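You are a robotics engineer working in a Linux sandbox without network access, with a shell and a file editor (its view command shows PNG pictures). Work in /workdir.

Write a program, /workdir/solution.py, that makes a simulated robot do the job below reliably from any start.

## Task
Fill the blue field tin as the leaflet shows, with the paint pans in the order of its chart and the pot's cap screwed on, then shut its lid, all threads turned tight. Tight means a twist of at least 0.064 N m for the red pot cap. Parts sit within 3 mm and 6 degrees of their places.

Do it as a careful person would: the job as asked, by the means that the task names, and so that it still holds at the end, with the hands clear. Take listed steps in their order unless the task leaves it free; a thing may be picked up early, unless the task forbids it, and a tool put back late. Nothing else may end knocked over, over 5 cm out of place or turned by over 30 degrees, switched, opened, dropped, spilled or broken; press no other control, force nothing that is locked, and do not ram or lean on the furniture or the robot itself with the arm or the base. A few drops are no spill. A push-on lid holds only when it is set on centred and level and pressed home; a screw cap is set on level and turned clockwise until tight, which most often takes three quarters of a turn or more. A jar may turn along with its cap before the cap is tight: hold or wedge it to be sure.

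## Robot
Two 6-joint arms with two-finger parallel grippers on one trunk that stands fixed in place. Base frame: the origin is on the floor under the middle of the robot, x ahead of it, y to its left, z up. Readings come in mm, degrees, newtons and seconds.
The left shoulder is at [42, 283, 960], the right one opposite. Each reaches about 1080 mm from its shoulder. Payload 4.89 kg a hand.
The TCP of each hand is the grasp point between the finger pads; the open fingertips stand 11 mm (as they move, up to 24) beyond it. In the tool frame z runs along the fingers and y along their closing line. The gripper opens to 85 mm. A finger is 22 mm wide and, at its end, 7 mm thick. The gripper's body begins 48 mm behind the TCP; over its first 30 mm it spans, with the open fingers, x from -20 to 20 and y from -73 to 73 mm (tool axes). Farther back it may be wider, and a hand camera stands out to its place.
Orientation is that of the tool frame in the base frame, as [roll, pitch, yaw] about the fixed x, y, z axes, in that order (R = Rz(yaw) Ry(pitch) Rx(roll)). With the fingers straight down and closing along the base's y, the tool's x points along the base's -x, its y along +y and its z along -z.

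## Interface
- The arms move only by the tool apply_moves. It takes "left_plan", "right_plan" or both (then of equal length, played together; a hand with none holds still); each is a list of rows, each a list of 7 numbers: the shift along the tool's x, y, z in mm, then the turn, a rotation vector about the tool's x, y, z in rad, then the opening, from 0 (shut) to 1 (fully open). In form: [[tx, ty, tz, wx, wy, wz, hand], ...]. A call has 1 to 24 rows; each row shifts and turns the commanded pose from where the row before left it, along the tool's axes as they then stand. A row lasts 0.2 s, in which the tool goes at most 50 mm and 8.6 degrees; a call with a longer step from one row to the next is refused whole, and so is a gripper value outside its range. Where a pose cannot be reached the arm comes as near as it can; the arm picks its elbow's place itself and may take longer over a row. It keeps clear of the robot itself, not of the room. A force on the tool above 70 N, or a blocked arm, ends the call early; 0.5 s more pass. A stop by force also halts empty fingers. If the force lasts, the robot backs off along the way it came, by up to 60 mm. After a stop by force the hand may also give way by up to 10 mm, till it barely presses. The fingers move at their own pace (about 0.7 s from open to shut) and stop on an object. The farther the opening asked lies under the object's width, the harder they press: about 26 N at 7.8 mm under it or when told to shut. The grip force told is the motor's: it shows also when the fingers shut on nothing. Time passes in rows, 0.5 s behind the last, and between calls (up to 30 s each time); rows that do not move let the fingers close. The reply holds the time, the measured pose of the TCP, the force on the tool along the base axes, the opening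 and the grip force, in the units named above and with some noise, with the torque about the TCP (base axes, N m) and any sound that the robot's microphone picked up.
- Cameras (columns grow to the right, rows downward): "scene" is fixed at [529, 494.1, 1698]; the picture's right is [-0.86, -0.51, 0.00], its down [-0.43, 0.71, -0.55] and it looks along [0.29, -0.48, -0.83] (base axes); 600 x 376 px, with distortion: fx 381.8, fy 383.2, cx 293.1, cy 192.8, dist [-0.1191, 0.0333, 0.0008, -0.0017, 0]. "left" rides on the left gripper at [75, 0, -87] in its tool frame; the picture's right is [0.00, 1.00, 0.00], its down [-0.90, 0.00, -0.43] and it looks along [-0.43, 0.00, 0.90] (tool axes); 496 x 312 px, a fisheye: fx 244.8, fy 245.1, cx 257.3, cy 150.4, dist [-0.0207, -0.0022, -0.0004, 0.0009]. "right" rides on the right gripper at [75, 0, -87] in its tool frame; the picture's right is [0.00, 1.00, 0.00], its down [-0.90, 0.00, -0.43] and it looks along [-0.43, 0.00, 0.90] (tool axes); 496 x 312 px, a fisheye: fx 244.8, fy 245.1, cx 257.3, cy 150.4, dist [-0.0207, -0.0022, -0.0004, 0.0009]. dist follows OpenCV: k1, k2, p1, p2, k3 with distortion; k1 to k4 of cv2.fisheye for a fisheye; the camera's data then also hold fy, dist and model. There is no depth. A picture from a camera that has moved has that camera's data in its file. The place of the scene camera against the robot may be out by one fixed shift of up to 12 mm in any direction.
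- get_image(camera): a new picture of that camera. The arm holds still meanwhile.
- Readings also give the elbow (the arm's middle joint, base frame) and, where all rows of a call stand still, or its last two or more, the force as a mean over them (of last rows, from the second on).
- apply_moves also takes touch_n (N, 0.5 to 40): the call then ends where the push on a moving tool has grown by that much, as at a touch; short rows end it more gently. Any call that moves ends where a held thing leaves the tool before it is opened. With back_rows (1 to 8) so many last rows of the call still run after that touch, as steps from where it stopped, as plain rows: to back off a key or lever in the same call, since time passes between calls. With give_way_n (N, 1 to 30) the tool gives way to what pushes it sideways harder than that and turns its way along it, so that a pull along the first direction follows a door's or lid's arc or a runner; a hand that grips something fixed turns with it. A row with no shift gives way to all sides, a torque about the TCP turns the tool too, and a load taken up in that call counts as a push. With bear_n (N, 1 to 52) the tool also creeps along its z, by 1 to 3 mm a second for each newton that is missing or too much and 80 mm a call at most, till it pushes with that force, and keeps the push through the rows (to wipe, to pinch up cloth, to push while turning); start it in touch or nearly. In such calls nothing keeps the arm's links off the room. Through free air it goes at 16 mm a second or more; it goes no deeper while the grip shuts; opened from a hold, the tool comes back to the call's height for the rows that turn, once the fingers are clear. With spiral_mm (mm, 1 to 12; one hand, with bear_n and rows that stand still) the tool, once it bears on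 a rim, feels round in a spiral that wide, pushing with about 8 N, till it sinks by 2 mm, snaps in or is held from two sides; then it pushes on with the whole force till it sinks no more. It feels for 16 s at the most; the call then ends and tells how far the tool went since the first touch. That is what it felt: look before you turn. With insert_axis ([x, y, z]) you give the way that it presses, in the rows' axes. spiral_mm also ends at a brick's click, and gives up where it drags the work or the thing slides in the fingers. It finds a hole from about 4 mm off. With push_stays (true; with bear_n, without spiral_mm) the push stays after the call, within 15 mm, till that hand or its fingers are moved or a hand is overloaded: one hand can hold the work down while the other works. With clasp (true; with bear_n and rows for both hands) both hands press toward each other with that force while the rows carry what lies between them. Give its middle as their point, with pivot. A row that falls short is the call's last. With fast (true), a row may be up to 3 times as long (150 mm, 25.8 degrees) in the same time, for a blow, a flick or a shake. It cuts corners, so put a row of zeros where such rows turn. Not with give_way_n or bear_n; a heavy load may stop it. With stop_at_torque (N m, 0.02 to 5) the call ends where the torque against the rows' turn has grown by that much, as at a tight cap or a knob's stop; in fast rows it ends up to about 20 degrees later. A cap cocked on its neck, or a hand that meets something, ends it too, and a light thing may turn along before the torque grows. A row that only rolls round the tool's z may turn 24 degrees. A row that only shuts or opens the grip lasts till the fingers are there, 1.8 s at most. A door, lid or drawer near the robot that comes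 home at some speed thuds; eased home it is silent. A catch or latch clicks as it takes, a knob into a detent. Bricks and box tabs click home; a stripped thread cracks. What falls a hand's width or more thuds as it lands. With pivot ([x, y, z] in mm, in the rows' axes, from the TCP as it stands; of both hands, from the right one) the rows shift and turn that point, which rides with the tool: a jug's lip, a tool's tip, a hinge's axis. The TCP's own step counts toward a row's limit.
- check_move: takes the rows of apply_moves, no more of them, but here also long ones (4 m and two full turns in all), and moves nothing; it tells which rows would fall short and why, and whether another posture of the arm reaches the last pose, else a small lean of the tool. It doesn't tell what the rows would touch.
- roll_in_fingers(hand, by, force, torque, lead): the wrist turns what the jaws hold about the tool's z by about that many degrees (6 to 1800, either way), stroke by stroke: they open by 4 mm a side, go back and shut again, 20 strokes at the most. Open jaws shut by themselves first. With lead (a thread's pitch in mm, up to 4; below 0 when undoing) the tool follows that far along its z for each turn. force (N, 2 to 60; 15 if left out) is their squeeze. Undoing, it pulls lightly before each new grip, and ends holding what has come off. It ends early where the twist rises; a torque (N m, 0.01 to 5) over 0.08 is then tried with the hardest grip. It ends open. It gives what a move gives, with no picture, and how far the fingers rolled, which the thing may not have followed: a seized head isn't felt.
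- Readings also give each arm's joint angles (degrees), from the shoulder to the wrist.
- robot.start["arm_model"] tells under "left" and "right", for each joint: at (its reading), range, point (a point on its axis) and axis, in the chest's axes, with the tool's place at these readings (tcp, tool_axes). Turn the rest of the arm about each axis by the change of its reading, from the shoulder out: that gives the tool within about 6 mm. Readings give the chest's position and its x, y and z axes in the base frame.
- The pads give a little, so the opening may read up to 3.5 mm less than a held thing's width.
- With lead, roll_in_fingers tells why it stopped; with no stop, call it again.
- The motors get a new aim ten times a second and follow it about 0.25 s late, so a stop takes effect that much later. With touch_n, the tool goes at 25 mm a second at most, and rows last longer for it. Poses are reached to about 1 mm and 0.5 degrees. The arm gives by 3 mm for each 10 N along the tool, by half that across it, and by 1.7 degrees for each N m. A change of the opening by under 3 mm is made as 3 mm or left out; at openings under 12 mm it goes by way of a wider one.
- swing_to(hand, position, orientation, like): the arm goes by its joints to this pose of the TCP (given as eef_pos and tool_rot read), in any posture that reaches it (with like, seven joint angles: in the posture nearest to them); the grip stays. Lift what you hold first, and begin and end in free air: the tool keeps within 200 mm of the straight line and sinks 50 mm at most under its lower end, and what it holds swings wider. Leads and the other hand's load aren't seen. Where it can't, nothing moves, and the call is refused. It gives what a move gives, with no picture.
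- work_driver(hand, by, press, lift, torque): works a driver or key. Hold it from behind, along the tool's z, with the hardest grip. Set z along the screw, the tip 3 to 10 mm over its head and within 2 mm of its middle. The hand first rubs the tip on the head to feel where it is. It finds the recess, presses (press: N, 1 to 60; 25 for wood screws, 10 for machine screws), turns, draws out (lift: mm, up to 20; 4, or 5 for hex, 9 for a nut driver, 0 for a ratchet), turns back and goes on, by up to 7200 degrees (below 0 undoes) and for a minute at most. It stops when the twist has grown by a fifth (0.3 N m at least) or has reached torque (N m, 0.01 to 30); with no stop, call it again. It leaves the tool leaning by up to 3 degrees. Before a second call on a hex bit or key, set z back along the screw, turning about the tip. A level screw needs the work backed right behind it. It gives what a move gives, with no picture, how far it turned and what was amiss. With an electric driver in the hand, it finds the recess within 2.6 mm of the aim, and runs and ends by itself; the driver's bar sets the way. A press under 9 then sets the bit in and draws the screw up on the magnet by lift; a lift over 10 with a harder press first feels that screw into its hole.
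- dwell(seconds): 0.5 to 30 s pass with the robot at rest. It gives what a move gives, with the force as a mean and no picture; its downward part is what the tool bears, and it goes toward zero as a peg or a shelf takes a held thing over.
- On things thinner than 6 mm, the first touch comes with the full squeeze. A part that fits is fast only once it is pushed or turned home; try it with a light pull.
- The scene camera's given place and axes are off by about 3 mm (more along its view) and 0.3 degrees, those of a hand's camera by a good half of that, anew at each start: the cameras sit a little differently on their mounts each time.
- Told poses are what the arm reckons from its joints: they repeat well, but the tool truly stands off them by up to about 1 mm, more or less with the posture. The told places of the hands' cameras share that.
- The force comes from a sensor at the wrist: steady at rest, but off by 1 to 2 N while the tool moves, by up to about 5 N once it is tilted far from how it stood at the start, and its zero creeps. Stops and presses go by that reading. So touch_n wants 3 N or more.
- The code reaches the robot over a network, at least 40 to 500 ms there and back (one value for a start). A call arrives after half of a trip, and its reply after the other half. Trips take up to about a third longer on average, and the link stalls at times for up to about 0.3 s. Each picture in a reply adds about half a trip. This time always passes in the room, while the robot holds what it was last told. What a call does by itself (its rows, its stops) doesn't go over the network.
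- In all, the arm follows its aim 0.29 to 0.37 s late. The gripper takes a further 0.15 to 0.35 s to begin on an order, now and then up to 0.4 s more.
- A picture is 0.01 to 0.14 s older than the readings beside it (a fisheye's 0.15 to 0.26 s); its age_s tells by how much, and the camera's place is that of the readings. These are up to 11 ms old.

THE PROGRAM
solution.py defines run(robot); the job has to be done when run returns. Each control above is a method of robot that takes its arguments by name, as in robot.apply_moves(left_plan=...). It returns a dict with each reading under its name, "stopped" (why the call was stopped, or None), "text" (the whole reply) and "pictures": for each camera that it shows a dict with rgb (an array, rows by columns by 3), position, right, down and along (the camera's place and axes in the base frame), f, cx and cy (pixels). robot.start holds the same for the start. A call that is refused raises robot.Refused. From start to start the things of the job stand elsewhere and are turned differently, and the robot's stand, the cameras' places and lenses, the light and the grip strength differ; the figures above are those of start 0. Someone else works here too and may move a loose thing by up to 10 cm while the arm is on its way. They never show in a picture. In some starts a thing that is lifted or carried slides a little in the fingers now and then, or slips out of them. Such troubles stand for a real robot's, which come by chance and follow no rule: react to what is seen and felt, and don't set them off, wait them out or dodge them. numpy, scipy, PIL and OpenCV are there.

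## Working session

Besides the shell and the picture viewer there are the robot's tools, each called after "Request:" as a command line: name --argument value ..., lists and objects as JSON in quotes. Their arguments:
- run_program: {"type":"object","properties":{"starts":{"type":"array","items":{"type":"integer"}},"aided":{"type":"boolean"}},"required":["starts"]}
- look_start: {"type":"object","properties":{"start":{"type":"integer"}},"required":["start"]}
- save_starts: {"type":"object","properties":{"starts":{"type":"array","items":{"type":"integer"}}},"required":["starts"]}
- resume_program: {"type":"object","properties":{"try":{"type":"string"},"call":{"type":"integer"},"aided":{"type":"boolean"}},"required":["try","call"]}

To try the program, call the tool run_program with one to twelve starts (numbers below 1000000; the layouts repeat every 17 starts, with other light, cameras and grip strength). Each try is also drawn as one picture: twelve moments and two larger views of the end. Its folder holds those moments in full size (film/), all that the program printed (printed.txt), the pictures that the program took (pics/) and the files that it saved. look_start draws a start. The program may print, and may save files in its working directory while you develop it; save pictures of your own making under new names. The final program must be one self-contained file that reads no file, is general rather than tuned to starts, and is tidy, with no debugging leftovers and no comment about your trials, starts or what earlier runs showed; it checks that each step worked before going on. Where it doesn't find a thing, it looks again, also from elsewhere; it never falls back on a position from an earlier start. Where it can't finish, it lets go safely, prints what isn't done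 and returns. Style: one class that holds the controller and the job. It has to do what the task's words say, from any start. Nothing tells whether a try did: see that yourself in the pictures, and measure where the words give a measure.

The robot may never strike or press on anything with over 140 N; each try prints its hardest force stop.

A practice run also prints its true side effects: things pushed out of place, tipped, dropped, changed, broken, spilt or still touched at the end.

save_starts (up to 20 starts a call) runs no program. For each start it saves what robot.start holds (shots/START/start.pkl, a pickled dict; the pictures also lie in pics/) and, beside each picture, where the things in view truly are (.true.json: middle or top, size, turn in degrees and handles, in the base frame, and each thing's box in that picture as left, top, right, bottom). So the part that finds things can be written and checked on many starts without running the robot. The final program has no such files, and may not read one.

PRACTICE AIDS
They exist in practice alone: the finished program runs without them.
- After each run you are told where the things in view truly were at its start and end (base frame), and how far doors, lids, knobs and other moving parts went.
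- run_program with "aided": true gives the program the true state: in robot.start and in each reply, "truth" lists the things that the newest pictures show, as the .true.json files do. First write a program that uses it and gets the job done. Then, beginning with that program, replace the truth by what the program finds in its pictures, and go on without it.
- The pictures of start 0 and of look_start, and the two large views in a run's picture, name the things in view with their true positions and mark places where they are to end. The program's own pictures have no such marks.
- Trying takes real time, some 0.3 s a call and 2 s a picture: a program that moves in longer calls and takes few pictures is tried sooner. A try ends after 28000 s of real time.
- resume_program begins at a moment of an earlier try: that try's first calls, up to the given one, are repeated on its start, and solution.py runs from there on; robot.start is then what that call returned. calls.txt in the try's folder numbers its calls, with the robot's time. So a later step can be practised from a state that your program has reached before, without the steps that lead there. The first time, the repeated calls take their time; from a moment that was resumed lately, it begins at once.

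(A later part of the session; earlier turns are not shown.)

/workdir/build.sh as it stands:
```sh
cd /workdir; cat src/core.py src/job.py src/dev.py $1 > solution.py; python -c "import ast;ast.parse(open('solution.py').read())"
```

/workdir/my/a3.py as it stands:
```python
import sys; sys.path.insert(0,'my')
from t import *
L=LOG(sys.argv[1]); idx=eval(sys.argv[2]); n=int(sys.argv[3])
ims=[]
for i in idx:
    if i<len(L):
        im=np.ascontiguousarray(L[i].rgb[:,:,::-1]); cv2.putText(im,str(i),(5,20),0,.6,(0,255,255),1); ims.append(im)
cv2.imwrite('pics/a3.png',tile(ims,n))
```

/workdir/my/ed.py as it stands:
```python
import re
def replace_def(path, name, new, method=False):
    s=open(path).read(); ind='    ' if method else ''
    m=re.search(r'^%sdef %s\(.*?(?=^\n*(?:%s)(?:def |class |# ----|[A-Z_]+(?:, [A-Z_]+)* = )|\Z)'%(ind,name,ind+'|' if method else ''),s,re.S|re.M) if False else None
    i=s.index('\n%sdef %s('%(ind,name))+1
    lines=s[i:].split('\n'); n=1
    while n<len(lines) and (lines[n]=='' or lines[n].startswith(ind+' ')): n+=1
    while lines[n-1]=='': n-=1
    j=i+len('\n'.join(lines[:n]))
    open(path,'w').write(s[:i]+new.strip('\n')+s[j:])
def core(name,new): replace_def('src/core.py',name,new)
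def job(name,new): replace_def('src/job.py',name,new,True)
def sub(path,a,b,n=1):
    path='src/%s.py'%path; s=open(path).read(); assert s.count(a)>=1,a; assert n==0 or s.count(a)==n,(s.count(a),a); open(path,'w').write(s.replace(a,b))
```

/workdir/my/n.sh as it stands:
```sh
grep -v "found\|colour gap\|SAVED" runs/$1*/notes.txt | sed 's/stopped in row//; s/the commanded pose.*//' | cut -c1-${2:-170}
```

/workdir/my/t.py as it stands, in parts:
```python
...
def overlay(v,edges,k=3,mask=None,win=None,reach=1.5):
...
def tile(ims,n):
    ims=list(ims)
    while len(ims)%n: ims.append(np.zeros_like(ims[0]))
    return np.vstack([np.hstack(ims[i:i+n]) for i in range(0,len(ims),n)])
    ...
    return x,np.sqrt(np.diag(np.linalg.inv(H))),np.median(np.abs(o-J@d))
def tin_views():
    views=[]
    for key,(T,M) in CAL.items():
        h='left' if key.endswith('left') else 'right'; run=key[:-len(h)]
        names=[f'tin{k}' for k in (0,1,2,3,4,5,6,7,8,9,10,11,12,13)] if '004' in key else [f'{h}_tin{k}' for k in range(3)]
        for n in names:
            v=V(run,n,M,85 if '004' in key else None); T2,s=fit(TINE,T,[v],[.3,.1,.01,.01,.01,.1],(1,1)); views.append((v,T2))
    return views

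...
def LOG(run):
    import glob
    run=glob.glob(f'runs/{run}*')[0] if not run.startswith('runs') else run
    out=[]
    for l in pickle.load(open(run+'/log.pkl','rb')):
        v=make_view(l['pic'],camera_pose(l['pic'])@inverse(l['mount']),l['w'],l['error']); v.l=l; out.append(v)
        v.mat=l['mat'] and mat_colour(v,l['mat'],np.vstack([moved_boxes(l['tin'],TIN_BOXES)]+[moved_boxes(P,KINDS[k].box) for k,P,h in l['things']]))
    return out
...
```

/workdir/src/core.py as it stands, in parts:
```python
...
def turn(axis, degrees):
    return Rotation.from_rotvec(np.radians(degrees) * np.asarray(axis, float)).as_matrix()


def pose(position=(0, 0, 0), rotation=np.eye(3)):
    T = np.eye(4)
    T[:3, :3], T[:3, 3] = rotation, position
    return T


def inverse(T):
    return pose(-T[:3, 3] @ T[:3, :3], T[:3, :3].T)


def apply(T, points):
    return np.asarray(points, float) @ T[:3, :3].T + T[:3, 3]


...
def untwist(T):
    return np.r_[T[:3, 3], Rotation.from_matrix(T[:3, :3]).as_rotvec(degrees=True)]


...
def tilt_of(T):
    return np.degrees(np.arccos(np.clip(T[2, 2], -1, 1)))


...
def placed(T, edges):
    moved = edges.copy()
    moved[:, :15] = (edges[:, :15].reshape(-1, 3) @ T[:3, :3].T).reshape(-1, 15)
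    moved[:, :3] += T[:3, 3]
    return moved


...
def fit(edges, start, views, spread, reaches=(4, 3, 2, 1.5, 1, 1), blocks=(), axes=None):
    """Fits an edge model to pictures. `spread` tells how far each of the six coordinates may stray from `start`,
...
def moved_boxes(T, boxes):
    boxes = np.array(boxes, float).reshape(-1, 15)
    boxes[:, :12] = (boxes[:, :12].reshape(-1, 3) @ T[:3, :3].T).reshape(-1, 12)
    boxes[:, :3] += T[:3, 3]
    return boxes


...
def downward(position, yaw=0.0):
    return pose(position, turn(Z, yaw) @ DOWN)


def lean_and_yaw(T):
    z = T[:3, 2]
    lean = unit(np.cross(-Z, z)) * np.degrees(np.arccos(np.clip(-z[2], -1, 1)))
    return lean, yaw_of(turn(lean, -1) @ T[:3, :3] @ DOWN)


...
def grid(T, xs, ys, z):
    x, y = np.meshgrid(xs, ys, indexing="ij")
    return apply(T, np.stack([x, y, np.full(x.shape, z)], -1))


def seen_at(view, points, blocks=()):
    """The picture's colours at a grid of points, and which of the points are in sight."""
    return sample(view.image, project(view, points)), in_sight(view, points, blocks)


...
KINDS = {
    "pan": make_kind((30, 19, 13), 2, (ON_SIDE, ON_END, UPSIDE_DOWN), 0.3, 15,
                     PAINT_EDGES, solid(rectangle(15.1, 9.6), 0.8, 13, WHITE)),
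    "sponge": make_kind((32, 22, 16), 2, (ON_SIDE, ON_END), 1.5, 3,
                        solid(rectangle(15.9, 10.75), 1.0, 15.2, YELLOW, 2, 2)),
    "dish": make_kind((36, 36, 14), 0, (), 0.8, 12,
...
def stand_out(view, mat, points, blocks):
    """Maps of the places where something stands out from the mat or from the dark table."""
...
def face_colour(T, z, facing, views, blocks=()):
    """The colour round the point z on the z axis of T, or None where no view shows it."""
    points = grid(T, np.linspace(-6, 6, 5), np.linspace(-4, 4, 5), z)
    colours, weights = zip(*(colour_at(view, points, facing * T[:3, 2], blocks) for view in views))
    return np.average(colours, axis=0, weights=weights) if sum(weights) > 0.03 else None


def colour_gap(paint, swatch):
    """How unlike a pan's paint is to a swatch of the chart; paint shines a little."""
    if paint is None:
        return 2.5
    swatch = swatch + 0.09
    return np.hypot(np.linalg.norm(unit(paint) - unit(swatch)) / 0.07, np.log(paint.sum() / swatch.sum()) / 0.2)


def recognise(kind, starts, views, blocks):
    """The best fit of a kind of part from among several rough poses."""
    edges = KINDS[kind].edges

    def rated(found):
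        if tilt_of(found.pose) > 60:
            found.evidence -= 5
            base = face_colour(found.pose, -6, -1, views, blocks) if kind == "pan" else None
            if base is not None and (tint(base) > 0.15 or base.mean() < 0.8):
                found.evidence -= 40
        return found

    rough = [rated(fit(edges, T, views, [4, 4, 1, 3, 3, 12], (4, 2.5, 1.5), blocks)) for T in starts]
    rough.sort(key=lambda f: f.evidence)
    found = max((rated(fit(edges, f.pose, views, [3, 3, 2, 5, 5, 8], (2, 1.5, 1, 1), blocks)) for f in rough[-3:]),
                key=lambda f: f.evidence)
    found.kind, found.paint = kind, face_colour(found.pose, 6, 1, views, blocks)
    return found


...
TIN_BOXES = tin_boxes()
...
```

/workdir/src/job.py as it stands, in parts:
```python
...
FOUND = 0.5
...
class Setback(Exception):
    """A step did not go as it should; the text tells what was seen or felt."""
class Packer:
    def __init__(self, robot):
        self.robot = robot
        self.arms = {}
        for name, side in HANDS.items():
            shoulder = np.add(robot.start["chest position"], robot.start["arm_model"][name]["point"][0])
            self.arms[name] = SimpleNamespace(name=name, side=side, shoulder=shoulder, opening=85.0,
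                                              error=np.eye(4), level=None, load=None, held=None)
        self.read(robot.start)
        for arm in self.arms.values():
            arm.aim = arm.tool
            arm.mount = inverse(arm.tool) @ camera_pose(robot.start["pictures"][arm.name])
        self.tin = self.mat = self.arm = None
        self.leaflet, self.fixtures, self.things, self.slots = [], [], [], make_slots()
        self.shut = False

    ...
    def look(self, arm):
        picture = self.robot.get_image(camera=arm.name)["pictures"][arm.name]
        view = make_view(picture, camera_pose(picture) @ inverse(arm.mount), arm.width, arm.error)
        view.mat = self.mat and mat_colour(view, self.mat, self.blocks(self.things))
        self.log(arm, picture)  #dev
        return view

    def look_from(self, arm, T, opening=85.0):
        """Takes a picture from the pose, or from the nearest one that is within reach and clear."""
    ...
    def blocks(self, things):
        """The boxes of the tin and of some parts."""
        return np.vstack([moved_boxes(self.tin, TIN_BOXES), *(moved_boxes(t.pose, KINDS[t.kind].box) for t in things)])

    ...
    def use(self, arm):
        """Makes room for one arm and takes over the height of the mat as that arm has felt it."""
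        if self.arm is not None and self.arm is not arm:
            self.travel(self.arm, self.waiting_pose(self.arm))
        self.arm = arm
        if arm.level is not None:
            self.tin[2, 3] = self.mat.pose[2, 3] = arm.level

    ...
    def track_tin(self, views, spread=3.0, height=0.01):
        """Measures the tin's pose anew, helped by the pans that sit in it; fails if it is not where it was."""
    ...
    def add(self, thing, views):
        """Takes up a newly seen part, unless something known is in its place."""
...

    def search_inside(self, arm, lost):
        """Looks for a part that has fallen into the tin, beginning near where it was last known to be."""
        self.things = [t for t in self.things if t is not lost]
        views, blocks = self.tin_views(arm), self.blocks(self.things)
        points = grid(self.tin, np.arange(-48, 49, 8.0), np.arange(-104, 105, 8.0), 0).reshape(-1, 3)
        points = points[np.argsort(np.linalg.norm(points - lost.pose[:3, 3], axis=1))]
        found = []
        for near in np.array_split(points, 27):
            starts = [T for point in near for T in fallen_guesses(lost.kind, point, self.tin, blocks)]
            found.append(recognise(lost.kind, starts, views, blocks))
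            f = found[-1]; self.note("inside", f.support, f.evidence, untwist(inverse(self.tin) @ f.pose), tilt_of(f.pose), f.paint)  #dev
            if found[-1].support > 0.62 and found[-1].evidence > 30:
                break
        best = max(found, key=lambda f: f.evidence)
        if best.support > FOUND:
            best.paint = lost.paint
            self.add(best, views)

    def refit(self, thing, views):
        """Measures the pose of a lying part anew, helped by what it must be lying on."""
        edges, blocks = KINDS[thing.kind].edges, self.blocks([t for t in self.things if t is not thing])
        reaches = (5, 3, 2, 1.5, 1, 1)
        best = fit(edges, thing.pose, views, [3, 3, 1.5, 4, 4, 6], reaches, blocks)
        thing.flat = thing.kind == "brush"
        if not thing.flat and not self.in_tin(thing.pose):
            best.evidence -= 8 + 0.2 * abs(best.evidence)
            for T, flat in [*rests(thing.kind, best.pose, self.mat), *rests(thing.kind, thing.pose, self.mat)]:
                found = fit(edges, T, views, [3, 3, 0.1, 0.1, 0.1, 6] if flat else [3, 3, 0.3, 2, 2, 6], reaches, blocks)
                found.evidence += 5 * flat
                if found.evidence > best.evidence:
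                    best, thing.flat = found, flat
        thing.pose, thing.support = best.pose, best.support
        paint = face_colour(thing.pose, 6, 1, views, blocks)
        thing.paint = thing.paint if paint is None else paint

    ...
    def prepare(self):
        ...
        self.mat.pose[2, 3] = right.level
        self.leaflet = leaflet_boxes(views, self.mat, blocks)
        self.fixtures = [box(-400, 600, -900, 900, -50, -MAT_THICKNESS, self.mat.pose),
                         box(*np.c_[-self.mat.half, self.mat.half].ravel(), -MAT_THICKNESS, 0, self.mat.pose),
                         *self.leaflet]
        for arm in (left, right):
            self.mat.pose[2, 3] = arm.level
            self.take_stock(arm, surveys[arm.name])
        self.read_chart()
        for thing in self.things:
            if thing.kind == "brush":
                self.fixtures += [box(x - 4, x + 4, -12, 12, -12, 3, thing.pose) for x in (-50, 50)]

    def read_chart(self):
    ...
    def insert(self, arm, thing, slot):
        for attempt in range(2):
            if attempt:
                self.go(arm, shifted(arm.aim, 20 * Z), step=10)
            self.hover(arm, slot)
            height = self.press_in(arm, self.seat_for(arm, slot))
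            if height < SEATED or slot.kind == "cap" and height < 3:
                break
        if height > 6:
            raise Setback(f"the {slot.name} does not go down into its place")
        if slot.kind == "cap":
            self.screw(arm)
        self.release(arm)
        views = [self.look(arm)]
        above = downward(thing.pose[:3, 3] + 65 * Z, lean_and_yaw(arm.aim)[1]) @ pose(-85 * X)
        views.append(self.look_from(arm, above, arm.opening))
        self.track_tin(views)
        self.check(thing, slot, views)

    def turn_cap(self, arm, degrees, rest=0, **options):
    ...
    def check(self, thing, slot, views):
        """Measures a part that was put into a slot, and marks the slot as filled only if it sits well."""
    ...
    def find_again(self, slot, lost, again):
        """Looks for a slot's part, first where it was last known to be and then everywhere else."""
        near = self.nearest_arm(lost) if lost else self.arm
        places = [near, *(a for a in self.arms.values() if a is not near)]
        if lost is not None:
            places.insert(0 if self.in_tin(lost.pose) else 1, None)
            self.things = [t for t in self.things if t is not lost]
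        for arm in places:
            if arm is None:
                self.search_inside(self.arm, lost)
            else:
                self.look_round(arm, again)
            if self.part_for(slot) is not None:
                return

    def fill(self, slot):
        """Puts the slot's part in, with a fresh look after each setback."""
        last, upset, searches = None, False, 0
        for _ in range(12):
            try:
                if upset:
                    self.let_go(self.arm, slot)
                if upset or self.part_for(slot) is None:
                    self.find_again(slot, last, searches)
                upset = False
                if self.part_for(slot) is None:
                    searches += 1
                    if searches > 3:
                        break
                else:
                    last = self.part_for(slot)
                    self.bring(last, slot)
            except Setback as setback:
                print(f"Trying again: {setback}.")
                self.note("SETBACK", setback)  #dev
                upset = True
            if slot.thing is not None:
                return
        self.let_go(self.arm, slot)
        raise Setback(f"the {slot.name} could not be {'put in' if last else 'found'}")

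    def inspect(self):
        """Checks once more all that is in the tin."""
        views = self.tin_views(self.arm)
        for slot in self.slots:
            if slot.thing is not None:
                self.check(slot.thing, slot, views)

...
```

```bash
cd /workdir && sh my/n.sh 020_start31 170 | grep -v " tin 0\| held \|gripped" | head -120
```

```text
 274   407 p-1  PLAN paint pan 9 left True 0.65 flat [  0.    0.   -0.  -40.6] [ 0.  -0.   0.  89.6] 44.00 [ 0.   0.  23.3]
 276   410 p0   close look 0.91 flat 0.00 [-0.3 -0.2 -0.  -0.   0.  -1.6]
 286   422 p2   DROPPED at [ 0.9 85.6  0. ] [(([ -7.5, 174.5,   6.6]), -99.0, 180)]
 286   422 p2   SETBACK dropped
 296   436 p6   inside 0.61 4.03 [   3.6   47.9   13.4 -126.7 -127.9    0.3] 179.84 None
 296   436 p6   inside 0.61 34.14 [-26.3  65.3  17.2  -3.   -1.3  -0.5] 3.23 [0.4 1.3 1.3]
 296   436 p6   inside 0.58 7.74 [-34.1  57.5  24.9  61.7 -61.1 -74.5] 79.28 None
 296   436 p6   inside 0.45 -4.83 [-24.7  26.5  13.4 176.6  -1.6  -8.5] 173.62 None
 296   436 p6   inside 0.65 13.84 [-32.7  21.3  14.2 126.8 126.6  -4.2] 177.22 None
 296   436 p6   inside 0.43 -3.79 [29.2 40.9 20.9  4.7 -3.5 90.6] 5.26 [1.8 1.  0.4]
 296   436 p6   inside 0.61 8.88 [-46.5  48.4  15.2  67.1 -65.6 -73.9] 85.47 None
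 296   436 p6   inside 0.74 42.01 [-47.9  31.3  19.1  -6.8 105.   -6. ] 105.10 None
 304   476 p10  PLAN paint pan 9 left False 12.91 flat [19.8 -2.9  0.  81.7] [ 0. 40. -0. -0.] 44.00 [ 0.1 -0.  23.9]
 306   499 p11  close look 0.56 flat 180.00 [ 0.1 -0.3  0.   0.  -0.   0.6]
 324   526 p15  PLAN paint pan 9 left False 11.69 flat [-0.2 40.   0.   0.2] [ -0. -20.   0.  -0.] 44.00 [-0.2  0.  23.4]
 326   547 p16  close look 0.48 flat 89.99 [ 0.5  0.  -0.4 -0.  -0.1 -0. ]
 347   574 p20  PLAN paint pan 9 left False 12.50 flat [-0.2 20.   0.   0.6] [ -0. -40.   0.  -0.] 44.00 [-0.1  0.  23.9]
 349   594 p21  close look 0.98 flat 180.00 [ 0.5  0.   0.  -0.  -0.   0.1]
 368   619 p25  PLAN paint pan 9 left False 11.67 flat [ 0.5 40.  -0.  -0.8] [ -0. -20.   0.  -0.] 44.00 [-0.2  0.  23.4]
 370   640 p26  close look 0.59  99.97 [ 0.4  0.5 -2.2 10.   0.7 -0.9]
 370   640 p26  PLAN paint pan 9 left False 13.00  [-0.7 40.   0.  -0.3] [ -0. -30.   0.  -0.] 44.00 [-0.3  0.  23.4]
 372   650 p27  close look 0.72  101.50 [ 0.   1.6  0.2  1.5  0.3 -0.2]
 393   678 p31  PLAN paint pan 9 left True 0.45 flat [ 0.  0. -0.  0.] [ 0.   0.  -0.  89.9] 44.00 [ 0.   0.  23.3]
 395   689 p32  close look 0.92 flat 0.00 [ 0.6 -0.4 -0.  -0.   0.   0.4]
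 406   701 p34  DROPPED at [-6.1 62.3  0. ] [(([ 5.7, 88.1, 13.6]), -93.0, 90)]
 406   701 p34  SETBACK dropped
 416   717 p38  inside 0.54 9.14 [  -0.8   26.2   13.5 -128.4 -125.6   -2.5] 178.33 None
 416   717 p38  inside 0.47 -2.66 [ -24.3   23.5   12.3 -178.3    1.8   -2.3] 177.74 None
 416   717 p38  inside 0.66 7.63 [ 5.8 50.  15.7 68.3 69.8 68.3] 89.94 None
 416   717 p38  inside 0.53 4.93 [30.  23.8 25.4 68.5 66.9 69.9] 87.94 None
 416   717 p38  inside 0.52 4.24 [ -32.7    7.4   13.2 -126.6 -126.6   -1.4] 178.73 None
 416   717 p38  inside 0.55 30.54 [24.9  1.  17.5  4.4  5.8 -0.1] 7.23 [1.8 0.9 1.2]
 416   717 p38  inside 0.62 31.65 [-26.2  65.3  16.1   0.1  -3.   -0.3] 2.96 [0.4 1.3 1.3]
 416   717 p38  inside 0.75 44.76 [-48.4  30.   16.6  79.   80.3  60.6] 104.61 None
 420   754 p40  close look 0.12  104.97 [-0.4 -0.8 -1.7 -0.5  1.9 -1. ]
 420   754 p40  SETBACK the paint pan 9 is not where it was
 430   768 p44  inside 0.75 46.35 [-48.4  21.7  16.8  78.3  80.2  60.7] 104.10 None
 434   781 p46  close look 0.16  104.27 [ 1.6 -1.4 -4.3 -0.7 -0.1 -0.9]
 434   781 p46  SETBACK the paint pan 9 is not where it was
 444   795 p50  inside 0.78 50.82 [-48.2  29.3  17.   77.3  79.8  61.4] 103.05 None
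 448   806 p52  close look 0.15  104.88 [ 0.3 -0.7 -2.2  0.2 -0.4 -0.1]
 448   806 p52  SETBACK the paint pan 9 is not where it was
 458   821 p56  inside 0.60 7.93 [-46.2  49.2  16.   67.2 -66.8 -72.5] 86.52 None
 458   821 p56  inside 0.54 3.49 [-45.6  54.4  16.8  68.8 -68.1 -71. ] 88.62 None
 458   821 p56  inside 0.56 3.70 [ -44.6   62.7   13.  -127.1 -125.1   -0.5] 178.30 None
 458   821 p56  inside 0.49 0.47 [ -32.8   -5.9   12.3 -126.7 -126.8   -2.2] 178.41 None
 458   821 p56  inside 0.62 33.17 [-26.3  65.5  15.9   1.1  -2.4  -0.4] 2.59 [0.4 1.3 1.3]
 484   880 p68  inside 0.64 21.06 [-47.7  38.3  21.   -2.  105.4  -3.1] 105.44 None
 484   880 p68  inside 0.58 4.74 [ -44.9   56.1   12.2 -127.  -125.9   -1.1] 178.60 None
 484   880 p68  inside 0.55 3.06 [ -44.6   62.4   13.  -126.9 -126.8   -1.4] 178.92 None
 484   880 p68  inside 0.49 -1.69 [ -44.1   74.5   14.5 -127.4 -125.9   -4.6] 176.97 None
 484   880 p68  inside 0.55 10.05 [ -27.    64.2   23.6   -0.1 -123.7 -130.5] 86.94 None
 484   880 p68  inside 0.54 5.94 [-47.  -23.5  15.6  64.3 -62.7 -73.7] 82.04 None
 484   880 p68  inside 0.55 6.05 [-47.2 -31.1  15.6  63.4 -62.2 -73.4] 81.22 None
 484   880 p68  inside 0.53 3.45 [ -27.4   86.8   16.  -178.1    0.5    1.6] 177.85 None
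 484   880 p68  inside 0.51 1.68 [ -27.2   86.8   16.  -178.4    1.     0.8] 178.36 None
 484   880 p68  inside 0.48 2.02 [14.2 -0.7 32.9  0.7 82.6  0.1] 82.62 None
 484   880 p68  inside 0.46 3.01 [25.  22.6 17.6 -3.6  2.1 -0.2] 4.15 [1.4 0.3 0.4]
 484   880 p68  inside 0.53 1.65 [  6.  -26.   15.6  67.3  67.9  71.3] 87.54 None
 484   880 p68  inside 0.76 40.88 [ 6.1 91.1 13.9 90.4 30.2 29. ] 93.89 None
 489   922 p70  close look 0.76  93.07 [ 0.3 -0.1 -0.3 -1.   2.3  0.3]
 489   922 p70  PLAN paint pan 9 left False 13.52  [  3.5   0.6  -0.  -50.7] [-0.  0.  0. -0.] 44.00 [-10.3   0.   25.6]
 491   944 p71  close look 0.81  91.38 [-0.2 -0.1  0.5 -1.7 -1.2 -1.9]
 510   968 p75  PLAN paint pan 9 left False 11.67 flat [ 0.3 40.  -0.  -0.5] [ -0. -20.   0.  -0.] 44.00 [-0.2  0.  23.4]
 512   984 p76  close look 0.50 flat 90.00 [ 0.2 -0.   0.1 -0.   0.3  0. ]
 532  1016 p80  GAVE UP the paint pan 9 could not be put in
 532  1016 p80  PLAN paint pan 9 left True 0.45 flat [ 0.   0.  -0.  -0.8] [ 0.   0.  -0.  89.8] 44.00 [ 0.   0.  23.3]
 534  1019 p81  close look 0.89 flat 0.01 [ 0.7 -0.6 -0.   0.   0.  -0.2]
 544  1030 p83  DROPPED at [-37.8  48.2   0. ] [(([-47.9,  74.9,  18.6]), 0.0, 50)]
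 544  1030 p83  SETBACK dropped
 554  1046 p87  inside 0.63 11.16 [ -32.7   21.7   13.3 -126.7 -127.5    1.1] 179.28 None
 554  1046 p87  inside 0.70 37.55 [-48.4  16.4  16.   80.4  78.8  62.9] 103.95 None
 558  1065 p89  close look 0.16  105.54 [ 0.4 -0.8 -4.2 -0.5  0.4 -0.8]
 558  1065 p89  SETBACK the paint pan 9 is not where it was
 568  1079 p93  inside 0.65 31.95 [-47.4  23.   17.4  76.7  77.7  63.3] 100.95 None
 572  1090 p95  close look 0.17  104.40 [ 1.1 -0.8 -3.7 -0.3 -0.7  0.2]
 572  1090 p95  SETBACK the paint pan 9 is not where it was
 582  1105 p99  inside 0.62 32.37 [-47.6  17.8  18.   78.9  79.1  62.5] 103.35 None
 586  1116 p101 close look 0.12  103.77 [ 0.7 -1.1 -3.6 -0.7  2.1 -0.8]
 586  1116 p101 SETBACK the paint pan 9 is not where it was
 596  1130 p105 inside 0.59 21.12 [-48.1  22.   16.   79.9  76.2  65.1] 101.60 None
 596  1130 p105 inside 0.61 17.66 [-47.6  -7.2  13.8  63.  -62.8 -74.1] 81.19 None
 596  1130 p105 inside 0.53 7.23 [ -27.5   -0.4   12.3 -179.3   -0.8    0.7] 179.18 None
 596  1130 p105 inside 0.48 -2.03 [-44.6 -26.6  12.3 126.2 127.7  -0.7] 179.40 None
 596  1130 p105 inside 0.57 9.43 [-47.1 -30.7  15.   62.9 -62.1 -73.8] 80.76 None
 596  1130 p105 inside 0.61 17.12 [ -0.4  35.1   9.8 126.7 122.9  -2.6] 176.15 None
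 596  1130 p105 inside 0.54 8.09 [ -0.3  39.   12.8 128.  124.6   3.5] 177.39 None
 596  1130 p105 inside 0.49 2.15 [  -1.1  -13.9   12.6 -128.3 -125.5    2.1] 178.52 None
 596  1130 p105 inside 0.52 4.30 [ -0.9 -20.6  12.4 127.4 126.7   0.9] 179.37 None
 596  1130 p105 inside 0.46 -4.07 [-41.8  90.   12.2 122.6 128.9  -0.5] 177.84 None
 596  1130 p105 inside 0.56 14.93 [ 14.8 -15.9  32.7  -3.2  84.   -2.5] 84.01 None
 596  1130 p105 inside 0.56 37.40 [25.3  0.8 17.2  2.8  2.2  0.1] 3.59 [1.8 0.9 1.2]
 596  1130 p105 inside 0.52 1.63 [-47.  -65.1  14.3  62.5 -65.4 -68.9] 83.50 None
 596  1130 p105 inside 0.49 0.15 [30.8 23.5 25.6 66.3 64.  72.6] 84.28 None
 596  1130 p105 inside 0.45 -0.77 [28.9 -6.3 22.  -9.5  7.5 86.8] 11.03 [1.6 0.9 1.1]
 596  1130 p105 inside 0.58 8.35 [-47.3 -71.9  15.4  59.8 -63.  -70.3] 80.08 None
 596  1130 p105 inside 0.43 -7.14 [ 30.2 -26.   24.7  68.3  69.7  69. ] 89.72 None
 596  1130 p105 inside 0.55 4.34 [-44.7 -81.1  12.6 126.9 127.4  -0.2] 179.78 None
 596  1130 p105 inside 0.48 -2.91 [  49.8   22.2   13.  -126.5 -127.    -0.6] 179.16 None
 596  1130 p105 inside 0.47 -3.81 [  49.3   31.6   13.9 -125.8 -127.5    0.1] 179.11 None
 596  1130 p105 inside 0.55 7.92 [ 45.4  52.   13.   71.2 -69.5 -69.2] 91.31 None
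 596  1130 p105 inside 0.51 -1.09 [  49.4  -22.7   12.9 -127.4 -127.1   -0.4] 179.76 None
 596  1130 p105 inside 0.51 0.34 [  42.9   88.2   13.  -125.7 -127.2    1.1] 178.61 None
 596  1130 p105 inside 0.51 -0.08 [ 30.4 -68.6  15.2 128.7 125.2  -1. ] 179.18 None
 596  1130 p105 inside 0.52 1.07 [ 42.  -68.7  14.9 128.  125.9  -2.8] 178.17 None
 596  1130 p105 inside 0.57 6.79 [ 30.7 -88.   12.9 129.7 123.6  -3.9] 177.41 None
 596  1130 p105 inside 0.60 9.86 [  42.3  -87.6   13.6 -128.9 -125.4    4. ] 177.42 None
 622  1203 p117 inside 0.50 4.13 [-46.9  21.2  17.2  72.9  75.   64.5] 96.78 None
 622  1203 p117 inside 0.53 6.22 [-47.2  -7.5  15.4  63.6 -63.4 -73.6] 82.05 None
 622  1203 p117 inside 0.53 5.41 [-47.2 -13.8  15.4  63.8 -62.7 -72.9] 81.85 None
 622  1203 p117 inside 0.55 7.01 [-47.2 -24.1  15.4  63.5 -63.  -72.6] 81.94 None
 622  1203 p117 inside 0.57 8.08 [-47.3 -30.2  15.2  63.8 -62.2 -73.9] 81.39 None
 622  1203 p117 inside 0.55 5.31 [-48.3  76.4  18.4  74.5 -74.6 -69.3] 96.33 None
 622  1203 p117 inside 0.50 0.33 [-47.1 -39.8  14.2  65.4 -65.5 -71.5] 84.86 None
 622  1203 p117 inside 0.48 -1.46 [-39.4  76.   21.1 126.4 126.4  -2.5] 178.02 None
 622  1203 p117 inside 0.51 7.23 [13.8 17.6 33.   1.5 82.1  1.8] 82.14 None
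 622  1203 p117 inside 0.49 -1.37 [-41.8  90.7  12.2 121.4 127.6  -3.3] 175.60 None
 622  1203 p117 inside 0.47 4.49 [25.2 22.8 17.3 -2.3  1.7  0.7] 2.88 [1.5 0.3 0.4]
 622  1203 p117 inside 0.54 27.87 [25.3  1.  16.8  2.8  2.5 -0.3] 3.74 [1.7 0.8 1.1]
 622  1203 p117 inside 0.47 -3.25 [-47.  -62.   14.9  65.2 -64.1 -70.4] 84.10 None
```

```bash
cd /workdir && sh my/n.sh 020_start31 170 | grep -v " tin 0\| held \|gripped\|inside" | tail -n +38 | head -32; python my/a3.py 020_start31 '[35,36,37,38,84,85,86,87,39]' 3
```

```text
 572  1090 p95  SETBACK the paint pan 9 is not where it was
 586  1116 p101 close look 0.12  103.77 [ 0.7 -1.1 -3.6 -0.7  2.1 -0.8]
 586  1116 p101 SETBACK the paint pan 9 is not where it was
 669  1362 p138 close look 0.33 flat 90.00 [ 2.4 -0.2  1.6 24.9  0.3 -1.6]
 669  1362 p138 SETBACK the paint pan 9 is not where it was
 685  1398 p145 close look 0.32 flat 90.00 [ 0.5 -0.2  1.1 24.3  1.1 -1.1]
 685  1398 p145 SETBACK the paint pan 9 is not where it was
 701  1434 p152 close look 0.34 flat 90.00 [ 0.3  1.6  1.5 24.2  0.4 -1.8]
 701  1434 p152 SETBACK the paint pan 9 is not where it was
 717  1471 p159 close look 0.34 flat 90.00 [-1.3  1.5  1.9 24.1  0.7 -1.6]
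 717  1471 p159 SETBACK the paint pan 9 is not where it was
 733  1507 p166 close look 0.33 flat 90.00 [-0.6  1.2  1.3 24.8  1.2 -0.2]
 733  1507 p166 SETBACK the paint pan 9 is not where it was
 749  1544 p173 close look 0.33 flat 90.00 [-1.6  0.6  1.5 24.2  0.4 -1.3]
 749  1544 p173 SETBACK the paint pan 9 is not where it was
 750  1546 p173 GAVE UP the paint pan 9 could not be put in
 750  1546 p173 SETBACK the paint pan 9 cannot be taken where it lies
 772  1641 p183 close look 0.13  102.31 [ 0.3 -1.3 -4.6 -1.3  1.8 -0.7]
 772  1641 p183 SETBACK the paint pan 9 is not where it was
 786  1666 p189 close look 0.19  103.11 [-0.9 -4.2  1.8  1.1 -0.5  1.1]
 786  1666 p189 SETBACK the paint pan 9 is not where it was
 800  1691 p195 close look 0.17  102.95 [ 2.3 -1.3 -3.8 -1.4  0.2 -1.2]
 800  1691 p195 SETBACK the paint pan 9 is not where it was
 814  1716 p201 close look 0.11  104.59 [ 0.5 -1.2  1.6  0.9  1.1  1.6]
 814  1716 p201 SETBACK the paint pan 9 is not where it was
 828  1740 p207 close look 0.22  103.94 [-1.2 -3.9  2.6 -0.   0.2  2.2]
 828  1740 p207 SETBACK the paint pan 9 is not where it was
 842  1766 p213 close look 0.10  103.73 [-0.7 -0.3 -3.1  0.1 -1.1  0.5]
 842  1766 p213 SETBACK the paint pan 9 is not where it was
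 883  1869 p231 close look 0.52  2.44 [ 0.1  1.1  1.4 -0.6 -0.4 -0.2]
 883  1869 p231 PLAN paint pan 9 left True 1.14  [  1.8  -1.7   0.  -89.7] [ 0.   0.  -0.  89.8] 44.00 [ 0.   0.  23.3]
 885  1871 p232 close look 0.50  1.94 [ 0.4  0.2 -0.  -0.   2.5 -0.6]
```

View /workdir/pics/a3.png

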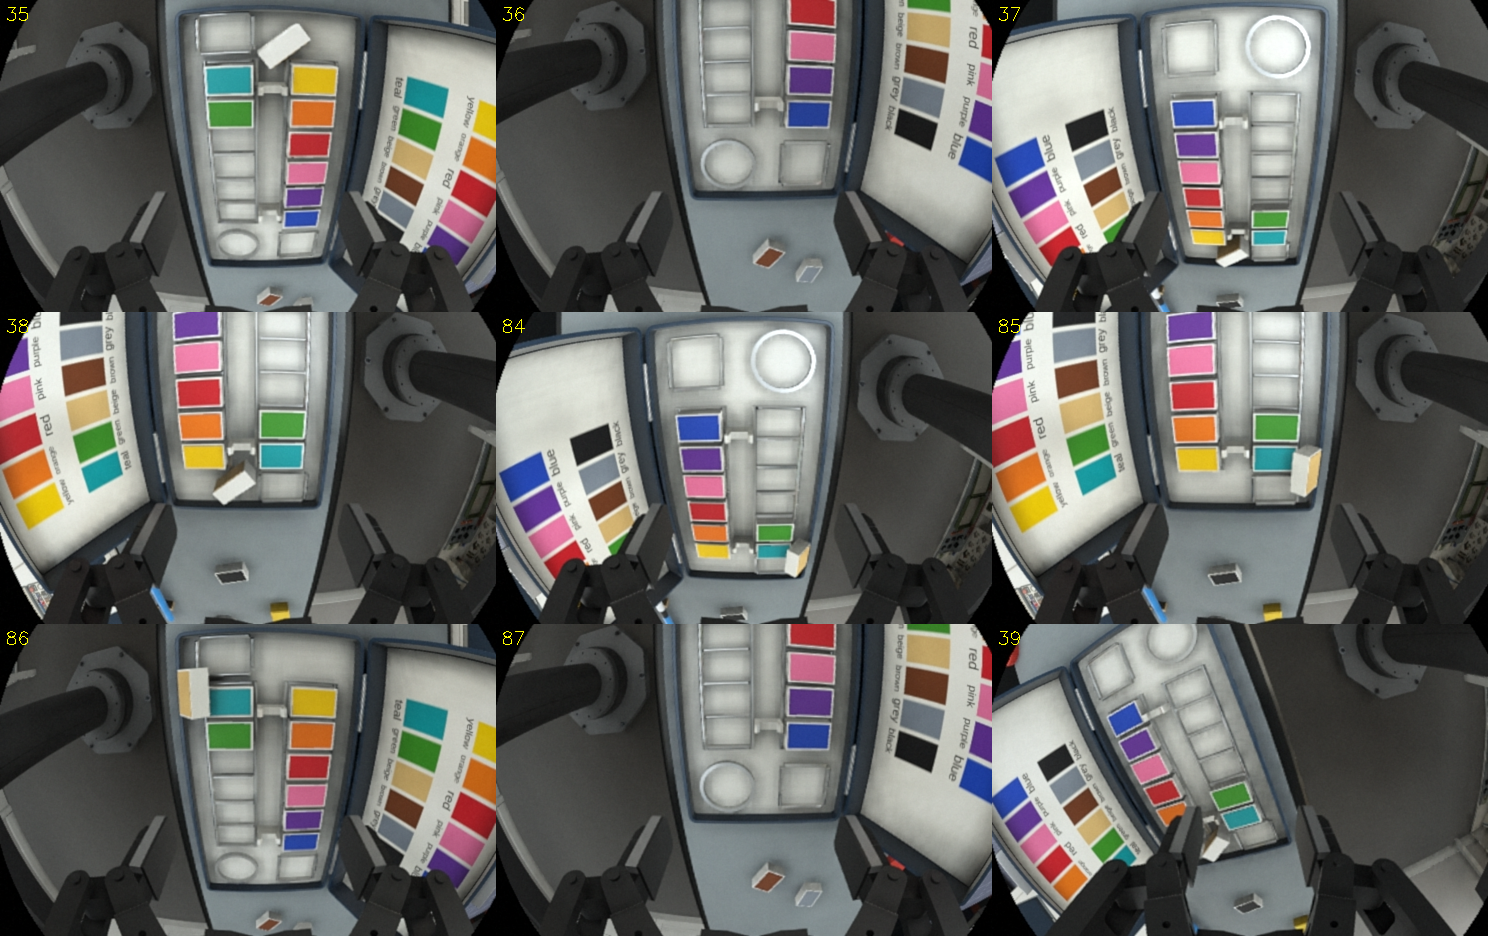

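```bash
cd /workdir && cat > my/e4.py <<'E'
import sys; sys.path.insert(0,'my')
from ed import *
core('fallen_guesses','''
def new_spot(before, after):
    """The largest patch in which the tin's contents differ between two records from the same places, or None."""
    xs, ys = np.arange(-66, 67, 1.0), np.arange(-120, 121, 1.0)
    best = None
    for z in (10, 16, 22):
        points, changes = grid(after.tin, xs, ys, z), []
        for old, new in zip(before.views, after.views):
            (a, was_seen), (b, is_seen) = seen_at(old, grid(before.tin, xs, ys, z)), seen_at(new, points)
            ratio, valid = np.log((b + 15) / (a + 15))[..., :3], was_seen & is_seen
            change = np.abs(ratio - np.median(ratio[valid], axis=0)).max(2)
            changes.append(np.where(valid, ndimage.median_filter(change, 7), np.inf))
        change = np.nan_to_num(np.min(changes, axis=0), posinf=0)
        labels, count = ndimage.label(ndimage.binary_closing(change > 0.09, np.ones((5, 5))))
        for k in range(1, count + 1):
            weight = np.minimum(change[labels == k], 0.3).sum()
            if weight > (best.weight if best else 12):
                best = spot_of(after.views[0], points[labels == k])
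                best.weight = weight
    return best


def fallen_guesses(kind, spot):
    """Poses in which a part could be lying at a spot in the tin, where it may lean on anything."""
    if kind == "brush":
        return [pose(spot.point, turn(Z, spot.yaw + yaw)) @ pose([along, 0, up])
                for yaw in (0, 180) for along in range(-40, 41, 8) for up in (0, 6)]
    turns = [turn(Z, yaw) @ turn(axis, tilt) for yaw in range(0, 360, 30) for axis in (X, Y) for tilt in range(0, 181, 30)
             if axis is X or tilt % 180 and KINDS[kind].turns == 2]
    return [pose(spot.point + shift, R) for R in turns for shift in itertools.product((-5, 0, 5), (-5, 0, 5), (-4, 2))]
''')
core('spots','''
def spot_of(view, points):
    """The middle, direction and size of a level patch of points."""
    middle, (a, b), angle = cv2.minAreaRect(points[:, :2].astype(np.float32))
    return SimpleNamespace(view=view, point=np.array([*middle, points[0, 2]]), yaw=angle + 90 * (a < b),
                           length=max(a, b), width=min(a, b))


def spots(view, mat, xs, ys, blocks):
    """The patches that may be parts."""
    points = grid(mat.pose, xs, ys, 6)
    for found in stand_out(view, mat, points, blocks):
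        labels, count = ndimage.label(found)
        for k in range(1, count + 1):
            yield spot_of(view, points[labels == k])
''')
E
python my/e4.py; cat > my/a5.py <<'E'
import sys,time; sys.path.insert(0,'my')
from t import *
L=LOG('020_start31'); N=SimpleNamespace
def rec(ids): return N(tin=L[max(ids)+3].l['tin'],views=[L[i] for i in ids])
for i in (3,4,5,6,35,36,37,38,84,85,86,87): print(i,apply(inverse(L[i].l['tin']),L[i].camera[:3,3]))
E
python my/a5.py
```

```text
3 [ -9.86  92.23 168.18]
4 [-11.13   2.42 167.98]
5 [-10.33 -90.94 167.38]
6 [-10.67  -0.84 168.27]
35 [ -9.79  93.33 168.86]
36 [-10.26   3.15 169.57]
37 [-11.27 -90.49 169.87]
38 [-11.2   -0.49 169.77]
84 [ -9.08 -91.09 169.27]
85 [ -9.18  -1.59 169.17]
86 [ -9.04  91.47 169.58]
87 [ -9.44   1.57 169.68]
```

```bash
cd /workdir && cat > my/a5.py <<'E'
import sys,time; sys.path.insert(0,'my')
from t import *
L=LOG('020_start31'); N=SimpleNamespace
def rec(ids,t): return N(tin=L[t].l['tin'],views=[L[i] for i in ids])
ims=[]
for old,new,extra in ((rec([3,6],7),rec([35,38],39),[37]),(rec([3,6],7),rec([86,85],88),[84]),(rec([3,6],7),rec([3,6],7),[]),(rec([5,4],7),rec([84,87],88),[])):
    s=new_spot(old,new)
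    if s is None: print(None); continue
    print(apply(inverse(new.tin),s.point),s.length,s.width,s.weight)
    if not extra: continue
    l=new.views[0].l
    B=np.vstack([moved_boxes(new.tin,TIN_BOXES)]+[moved_boxes(P,KINDS[k].box) for k,P,h in l['things']])
    t0=time.time(); S=fallen_guesses('pan',s); V=new.views+[L[i] for i in extra]
    f=recognise('pan',S,V,B); print(len(S),time.time()-t0,f.support,f.evidence,untwist(inverse(new.tin)@f.pose),tilt_of(f.pose),f.paint)
    ims+=[overlay(v,placed(f.pose,KINDS['pan'].edges),5,win=(f.pose[:3,3],35)) for v in V]
cv2.imwrite('pics/a3.png',tile(ims,3))
E
python my/a5.py
```

```text
[11.  85.5 10. ] 53.000003814697266 52.00003433227539 339.56192
2592 15.283950328826904 0.7875250297239808 45.62875445859713 [ 6.34 90.56 14.34 88.24 29.77 29.72] 91.72532566870191 [0.61 0.46 0.3 ]
[-45.14  78.09  10.  ] 53.78472900390625 51.943756103515625 337.42432
2592 14.868215084075928 0.6571530138667326 14.05807727573941 [-48.18  75.54  13.45  92.47 -91.02 -57.97] 119.43309069259163 None
None
[-39.42  73.27  10.  ] 91.59667205810547 47.49455261230469 505.4362
```

View /workdir/pics/a3.png

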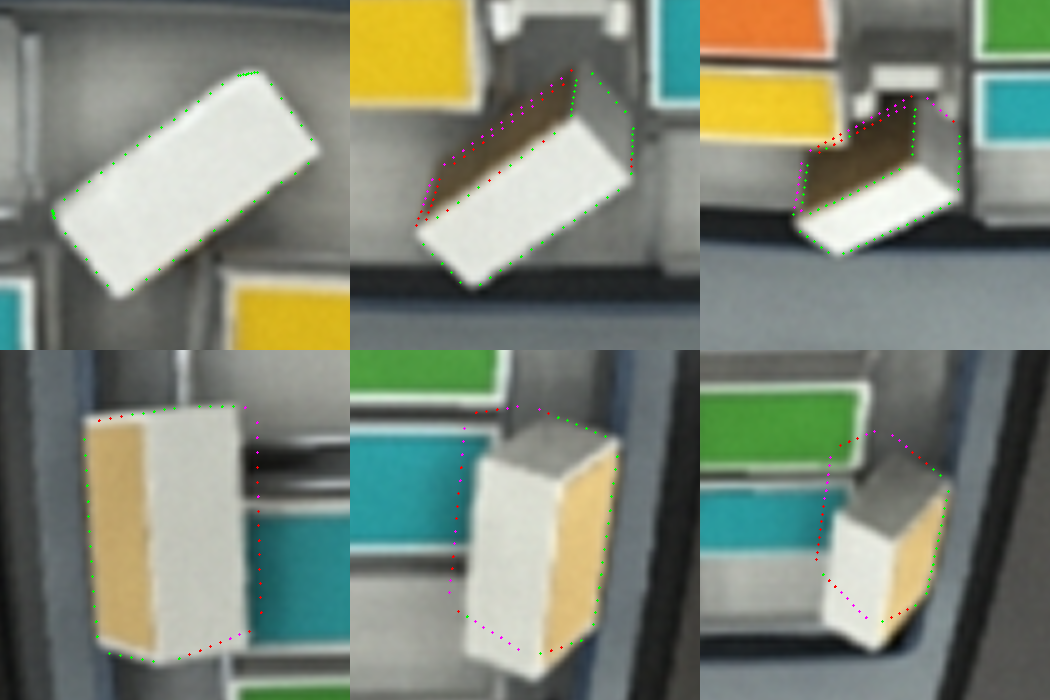

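```bash
cd /workdir && cat > my/e5.py <<'E'
import sys; sys.path.insert(0,'my')
from ed import *
core('new_spot','''
def new_spot(before, after):
    """The patch in which the tin's contents differ most between two records from the same places, or None."""
    xs, ys = np.arange(-66, 67, 1.0), np.arange(-120, 121, 1.0)
    points, changes = grid(after.tin, xs, ys, 16), []
    for old, new in zip(before.views, after.views):
        (a, was_seen), (b, is_seen) = seen_at(old, grid(before.tin, xs, ys, 16)), seen_at(new, points)
        change, valid = (b - a)[..., :3] / np.median(a), was_seen & is_seen
        change -= (a[..., :3] / np.median(a)) * (np.median((b / (a + 1))[valid, :3], axis=0) - 1)
        changes.append(np.where(valid, ndimage.median_filter(np.abs(change).max(2), 7), np.inf))
    change = np.nan_to_num(np.min(changes, axis=0), posinf=0)
    labels, count = ndimage.label(ndimage.binary_closing(change > max(0.1, 0.3 * change.max()), np.ones((9, 9))))
    weights = ndimage.sum(change, labels, np.arange(count + 1))[1:]
    return spot_of(after.views[0], points[labels == weights.argmax() + 1]) if count and weights.max() > 12 else None
''')
sub('core','for yaw in (0, 180) for along in range(-40, 41, 8) for up in (0, 6)]','for yaw in (0, 180) for along in range(-40, 41, 8) for up in (0, 6)]')
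sub('core','itertools.product((-5, 0, 5), (-5, 0, 5), (-4, 2))]','itertools.product((-6, 0, 6), repeat=3)]')
sub('core','def recognise(kind, starts, views, blocks):','def recognise(kind, starts, views, blocks, freedom=1):')
sub('core','fit(edges, T, views, [4, 4, 1, 3, 3, 12], (4, 2.5, 1.5), blocks)) for T in starts]','fit(edges, T, views, [4, 4, freedom, 3 * freedom, 3 * freedom, 12], (4, 2.5, 1.5), blocks))\n             for T in starts]')
sub('core','"""The best fit of a kind of part from among several rough poses."""','"""The best fit of a kind of part from among several rough poses; `freedom` loosens their height and tilt."""')
E
python my/e5.py; sed -i "s/,s.weight)/)/; s/recognise('pan',S,V,B)/recognise('pan',S,V,B,3)/" my/a5.py; python my/a5.py
```

```text
[-2.5 83.  16. ] 70.32771301269531 30.760635375976562
3888 24.70460820198059 0.7902621538619662 46.039323079294945 [ 6.33 90.58 14.38 88.42 29.88 29.61] 91.93352296806127 [0.61 0.47 0.3 ]
[-45.5  75.   16. ] 32.000003814697266 27.000051498413086
3888 24.06129765510559 0.7351752532149474 76.99731836803579 [-48.33  76.06  19.34  40.37 -39.96 -83.77] 51.39977756458423 [1.98 1.57 1.01]
None
[-50.12  88.61  16.  ] 42.73761749267578 21.02291488647461
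```

```bash
cd /workdir && cat > my/e6.py <<'E'
import sys; sys.path.insert(0,'my')
from ed import *
job('tin_views','''
    def look_inside(self, arm, side):
        """A record of the tin's contents: two views from above one of its ends."""
        views = [self.look_from(arm, self.tin @ downward([x, 20 * side, 85], -yaw * side))
                 for x, yaw in ((-35, 75), (15, 105))]
        if not self.track_tin(views):
            raise Setback("the tin is not where it was")
        return SimpleNamespace(arm=arm, side=side, tin=self.tin.copy(), views=views)
''')
job('search_inside','''
    def search_inside(self, lost):
        """Looks for a part that has fallen into the tin, where the tin differs from its last record."""
        arm = self.record.arm
        self.use(arm)
        now = self.look_inside(arm, self.record.side)
        spot = new_spot(self.record, now)
        self.note("new spot", spot and (apply(inverse(self.tin), spot.point), spot.length, spot.width))  #dev
        if spot is not None:
            views = now.views + [self.look_from(arm, downward(spot.point + 75 * Z, yaw)) for yaw in (75 * now.side, 0)]
            found = recognise(lost.kind, fallen_guesses(lost.kind, spot), views, self.blocks(self.things), 3)
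            self.note("inside", found.support, found.evidence, untwist(inverse(self.tin) @ found.pose), tilt_of(found.pose))  #dev
            found.paint = lost.paint
            if found.support > FOUND:
                self.add(found, views)
''')
sub('job','self.search_inside(self.arm, lost)','self.search_inside(lost)')
sub('job','''        views = [self.look(arm)]
        above = downward(thing.pose[:3, 3] + 65 * Z, lean_and_yaw(arm.aim)[1]) @ pose(-85 * X)
        views.append(self.look_from(arm, above, arm.opening))
        self.track_tin(views)
        self.check(thing, slot, views)
''','''        side = np.sign(slot.pose[1, 3] if abs(slot.pose[1, 3]) > 20 else -lean_and_yaw(arm.aim)[1])
        record = self.look_inside(arm, side or 1)
        self.check(thing, slot, record.views)
        if slot.thing is not None:
            self.record = record
''')
sub('job','''        views = self.tin_views(self.arm)
        for slot in self.slots:''','''        side = self.record.side
        views = self.record.views + self.look_inside(self.arm, -side).views
        for slot in self.slots:''')
sub('job','''        self.read_chart()
''','''        self.read_chart()
        self.use(right)
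        self.record = self.look_inside(right, -1)
''')
sub('job','self.tin = self.mat = self.arm = None','self.tin = self.mat = self.arm = self.record = None')
sub('job','''        paint = face_colour(thing.pose, 6, 1, views, blocks)
''','''        paint = paint_of(thing.pose, views, blocks)
''')
sub('core','found.kind, found.paint = kind, face_colour(found.pose, 6, 1, views, blocks)','found.kind, found.paint = kind, paint_of(found.pose, views, blocks)')
sub('core','''def colour_gap(paint''','''def paint_of(T, views, blocks):
    """The colour of a pan's paint; None where it is turned away from the light or not in view."""
    return face_colour(T, 6, 1, views, blocks) if tilt_of(T) < 48 else None


def colour_gap(paint''')
sub('job','for _ in range(12):\n            try:','for _ in range(16):\n            try:')
E
python my/e6.py && sh build.sh
```

```text
(no output)
```

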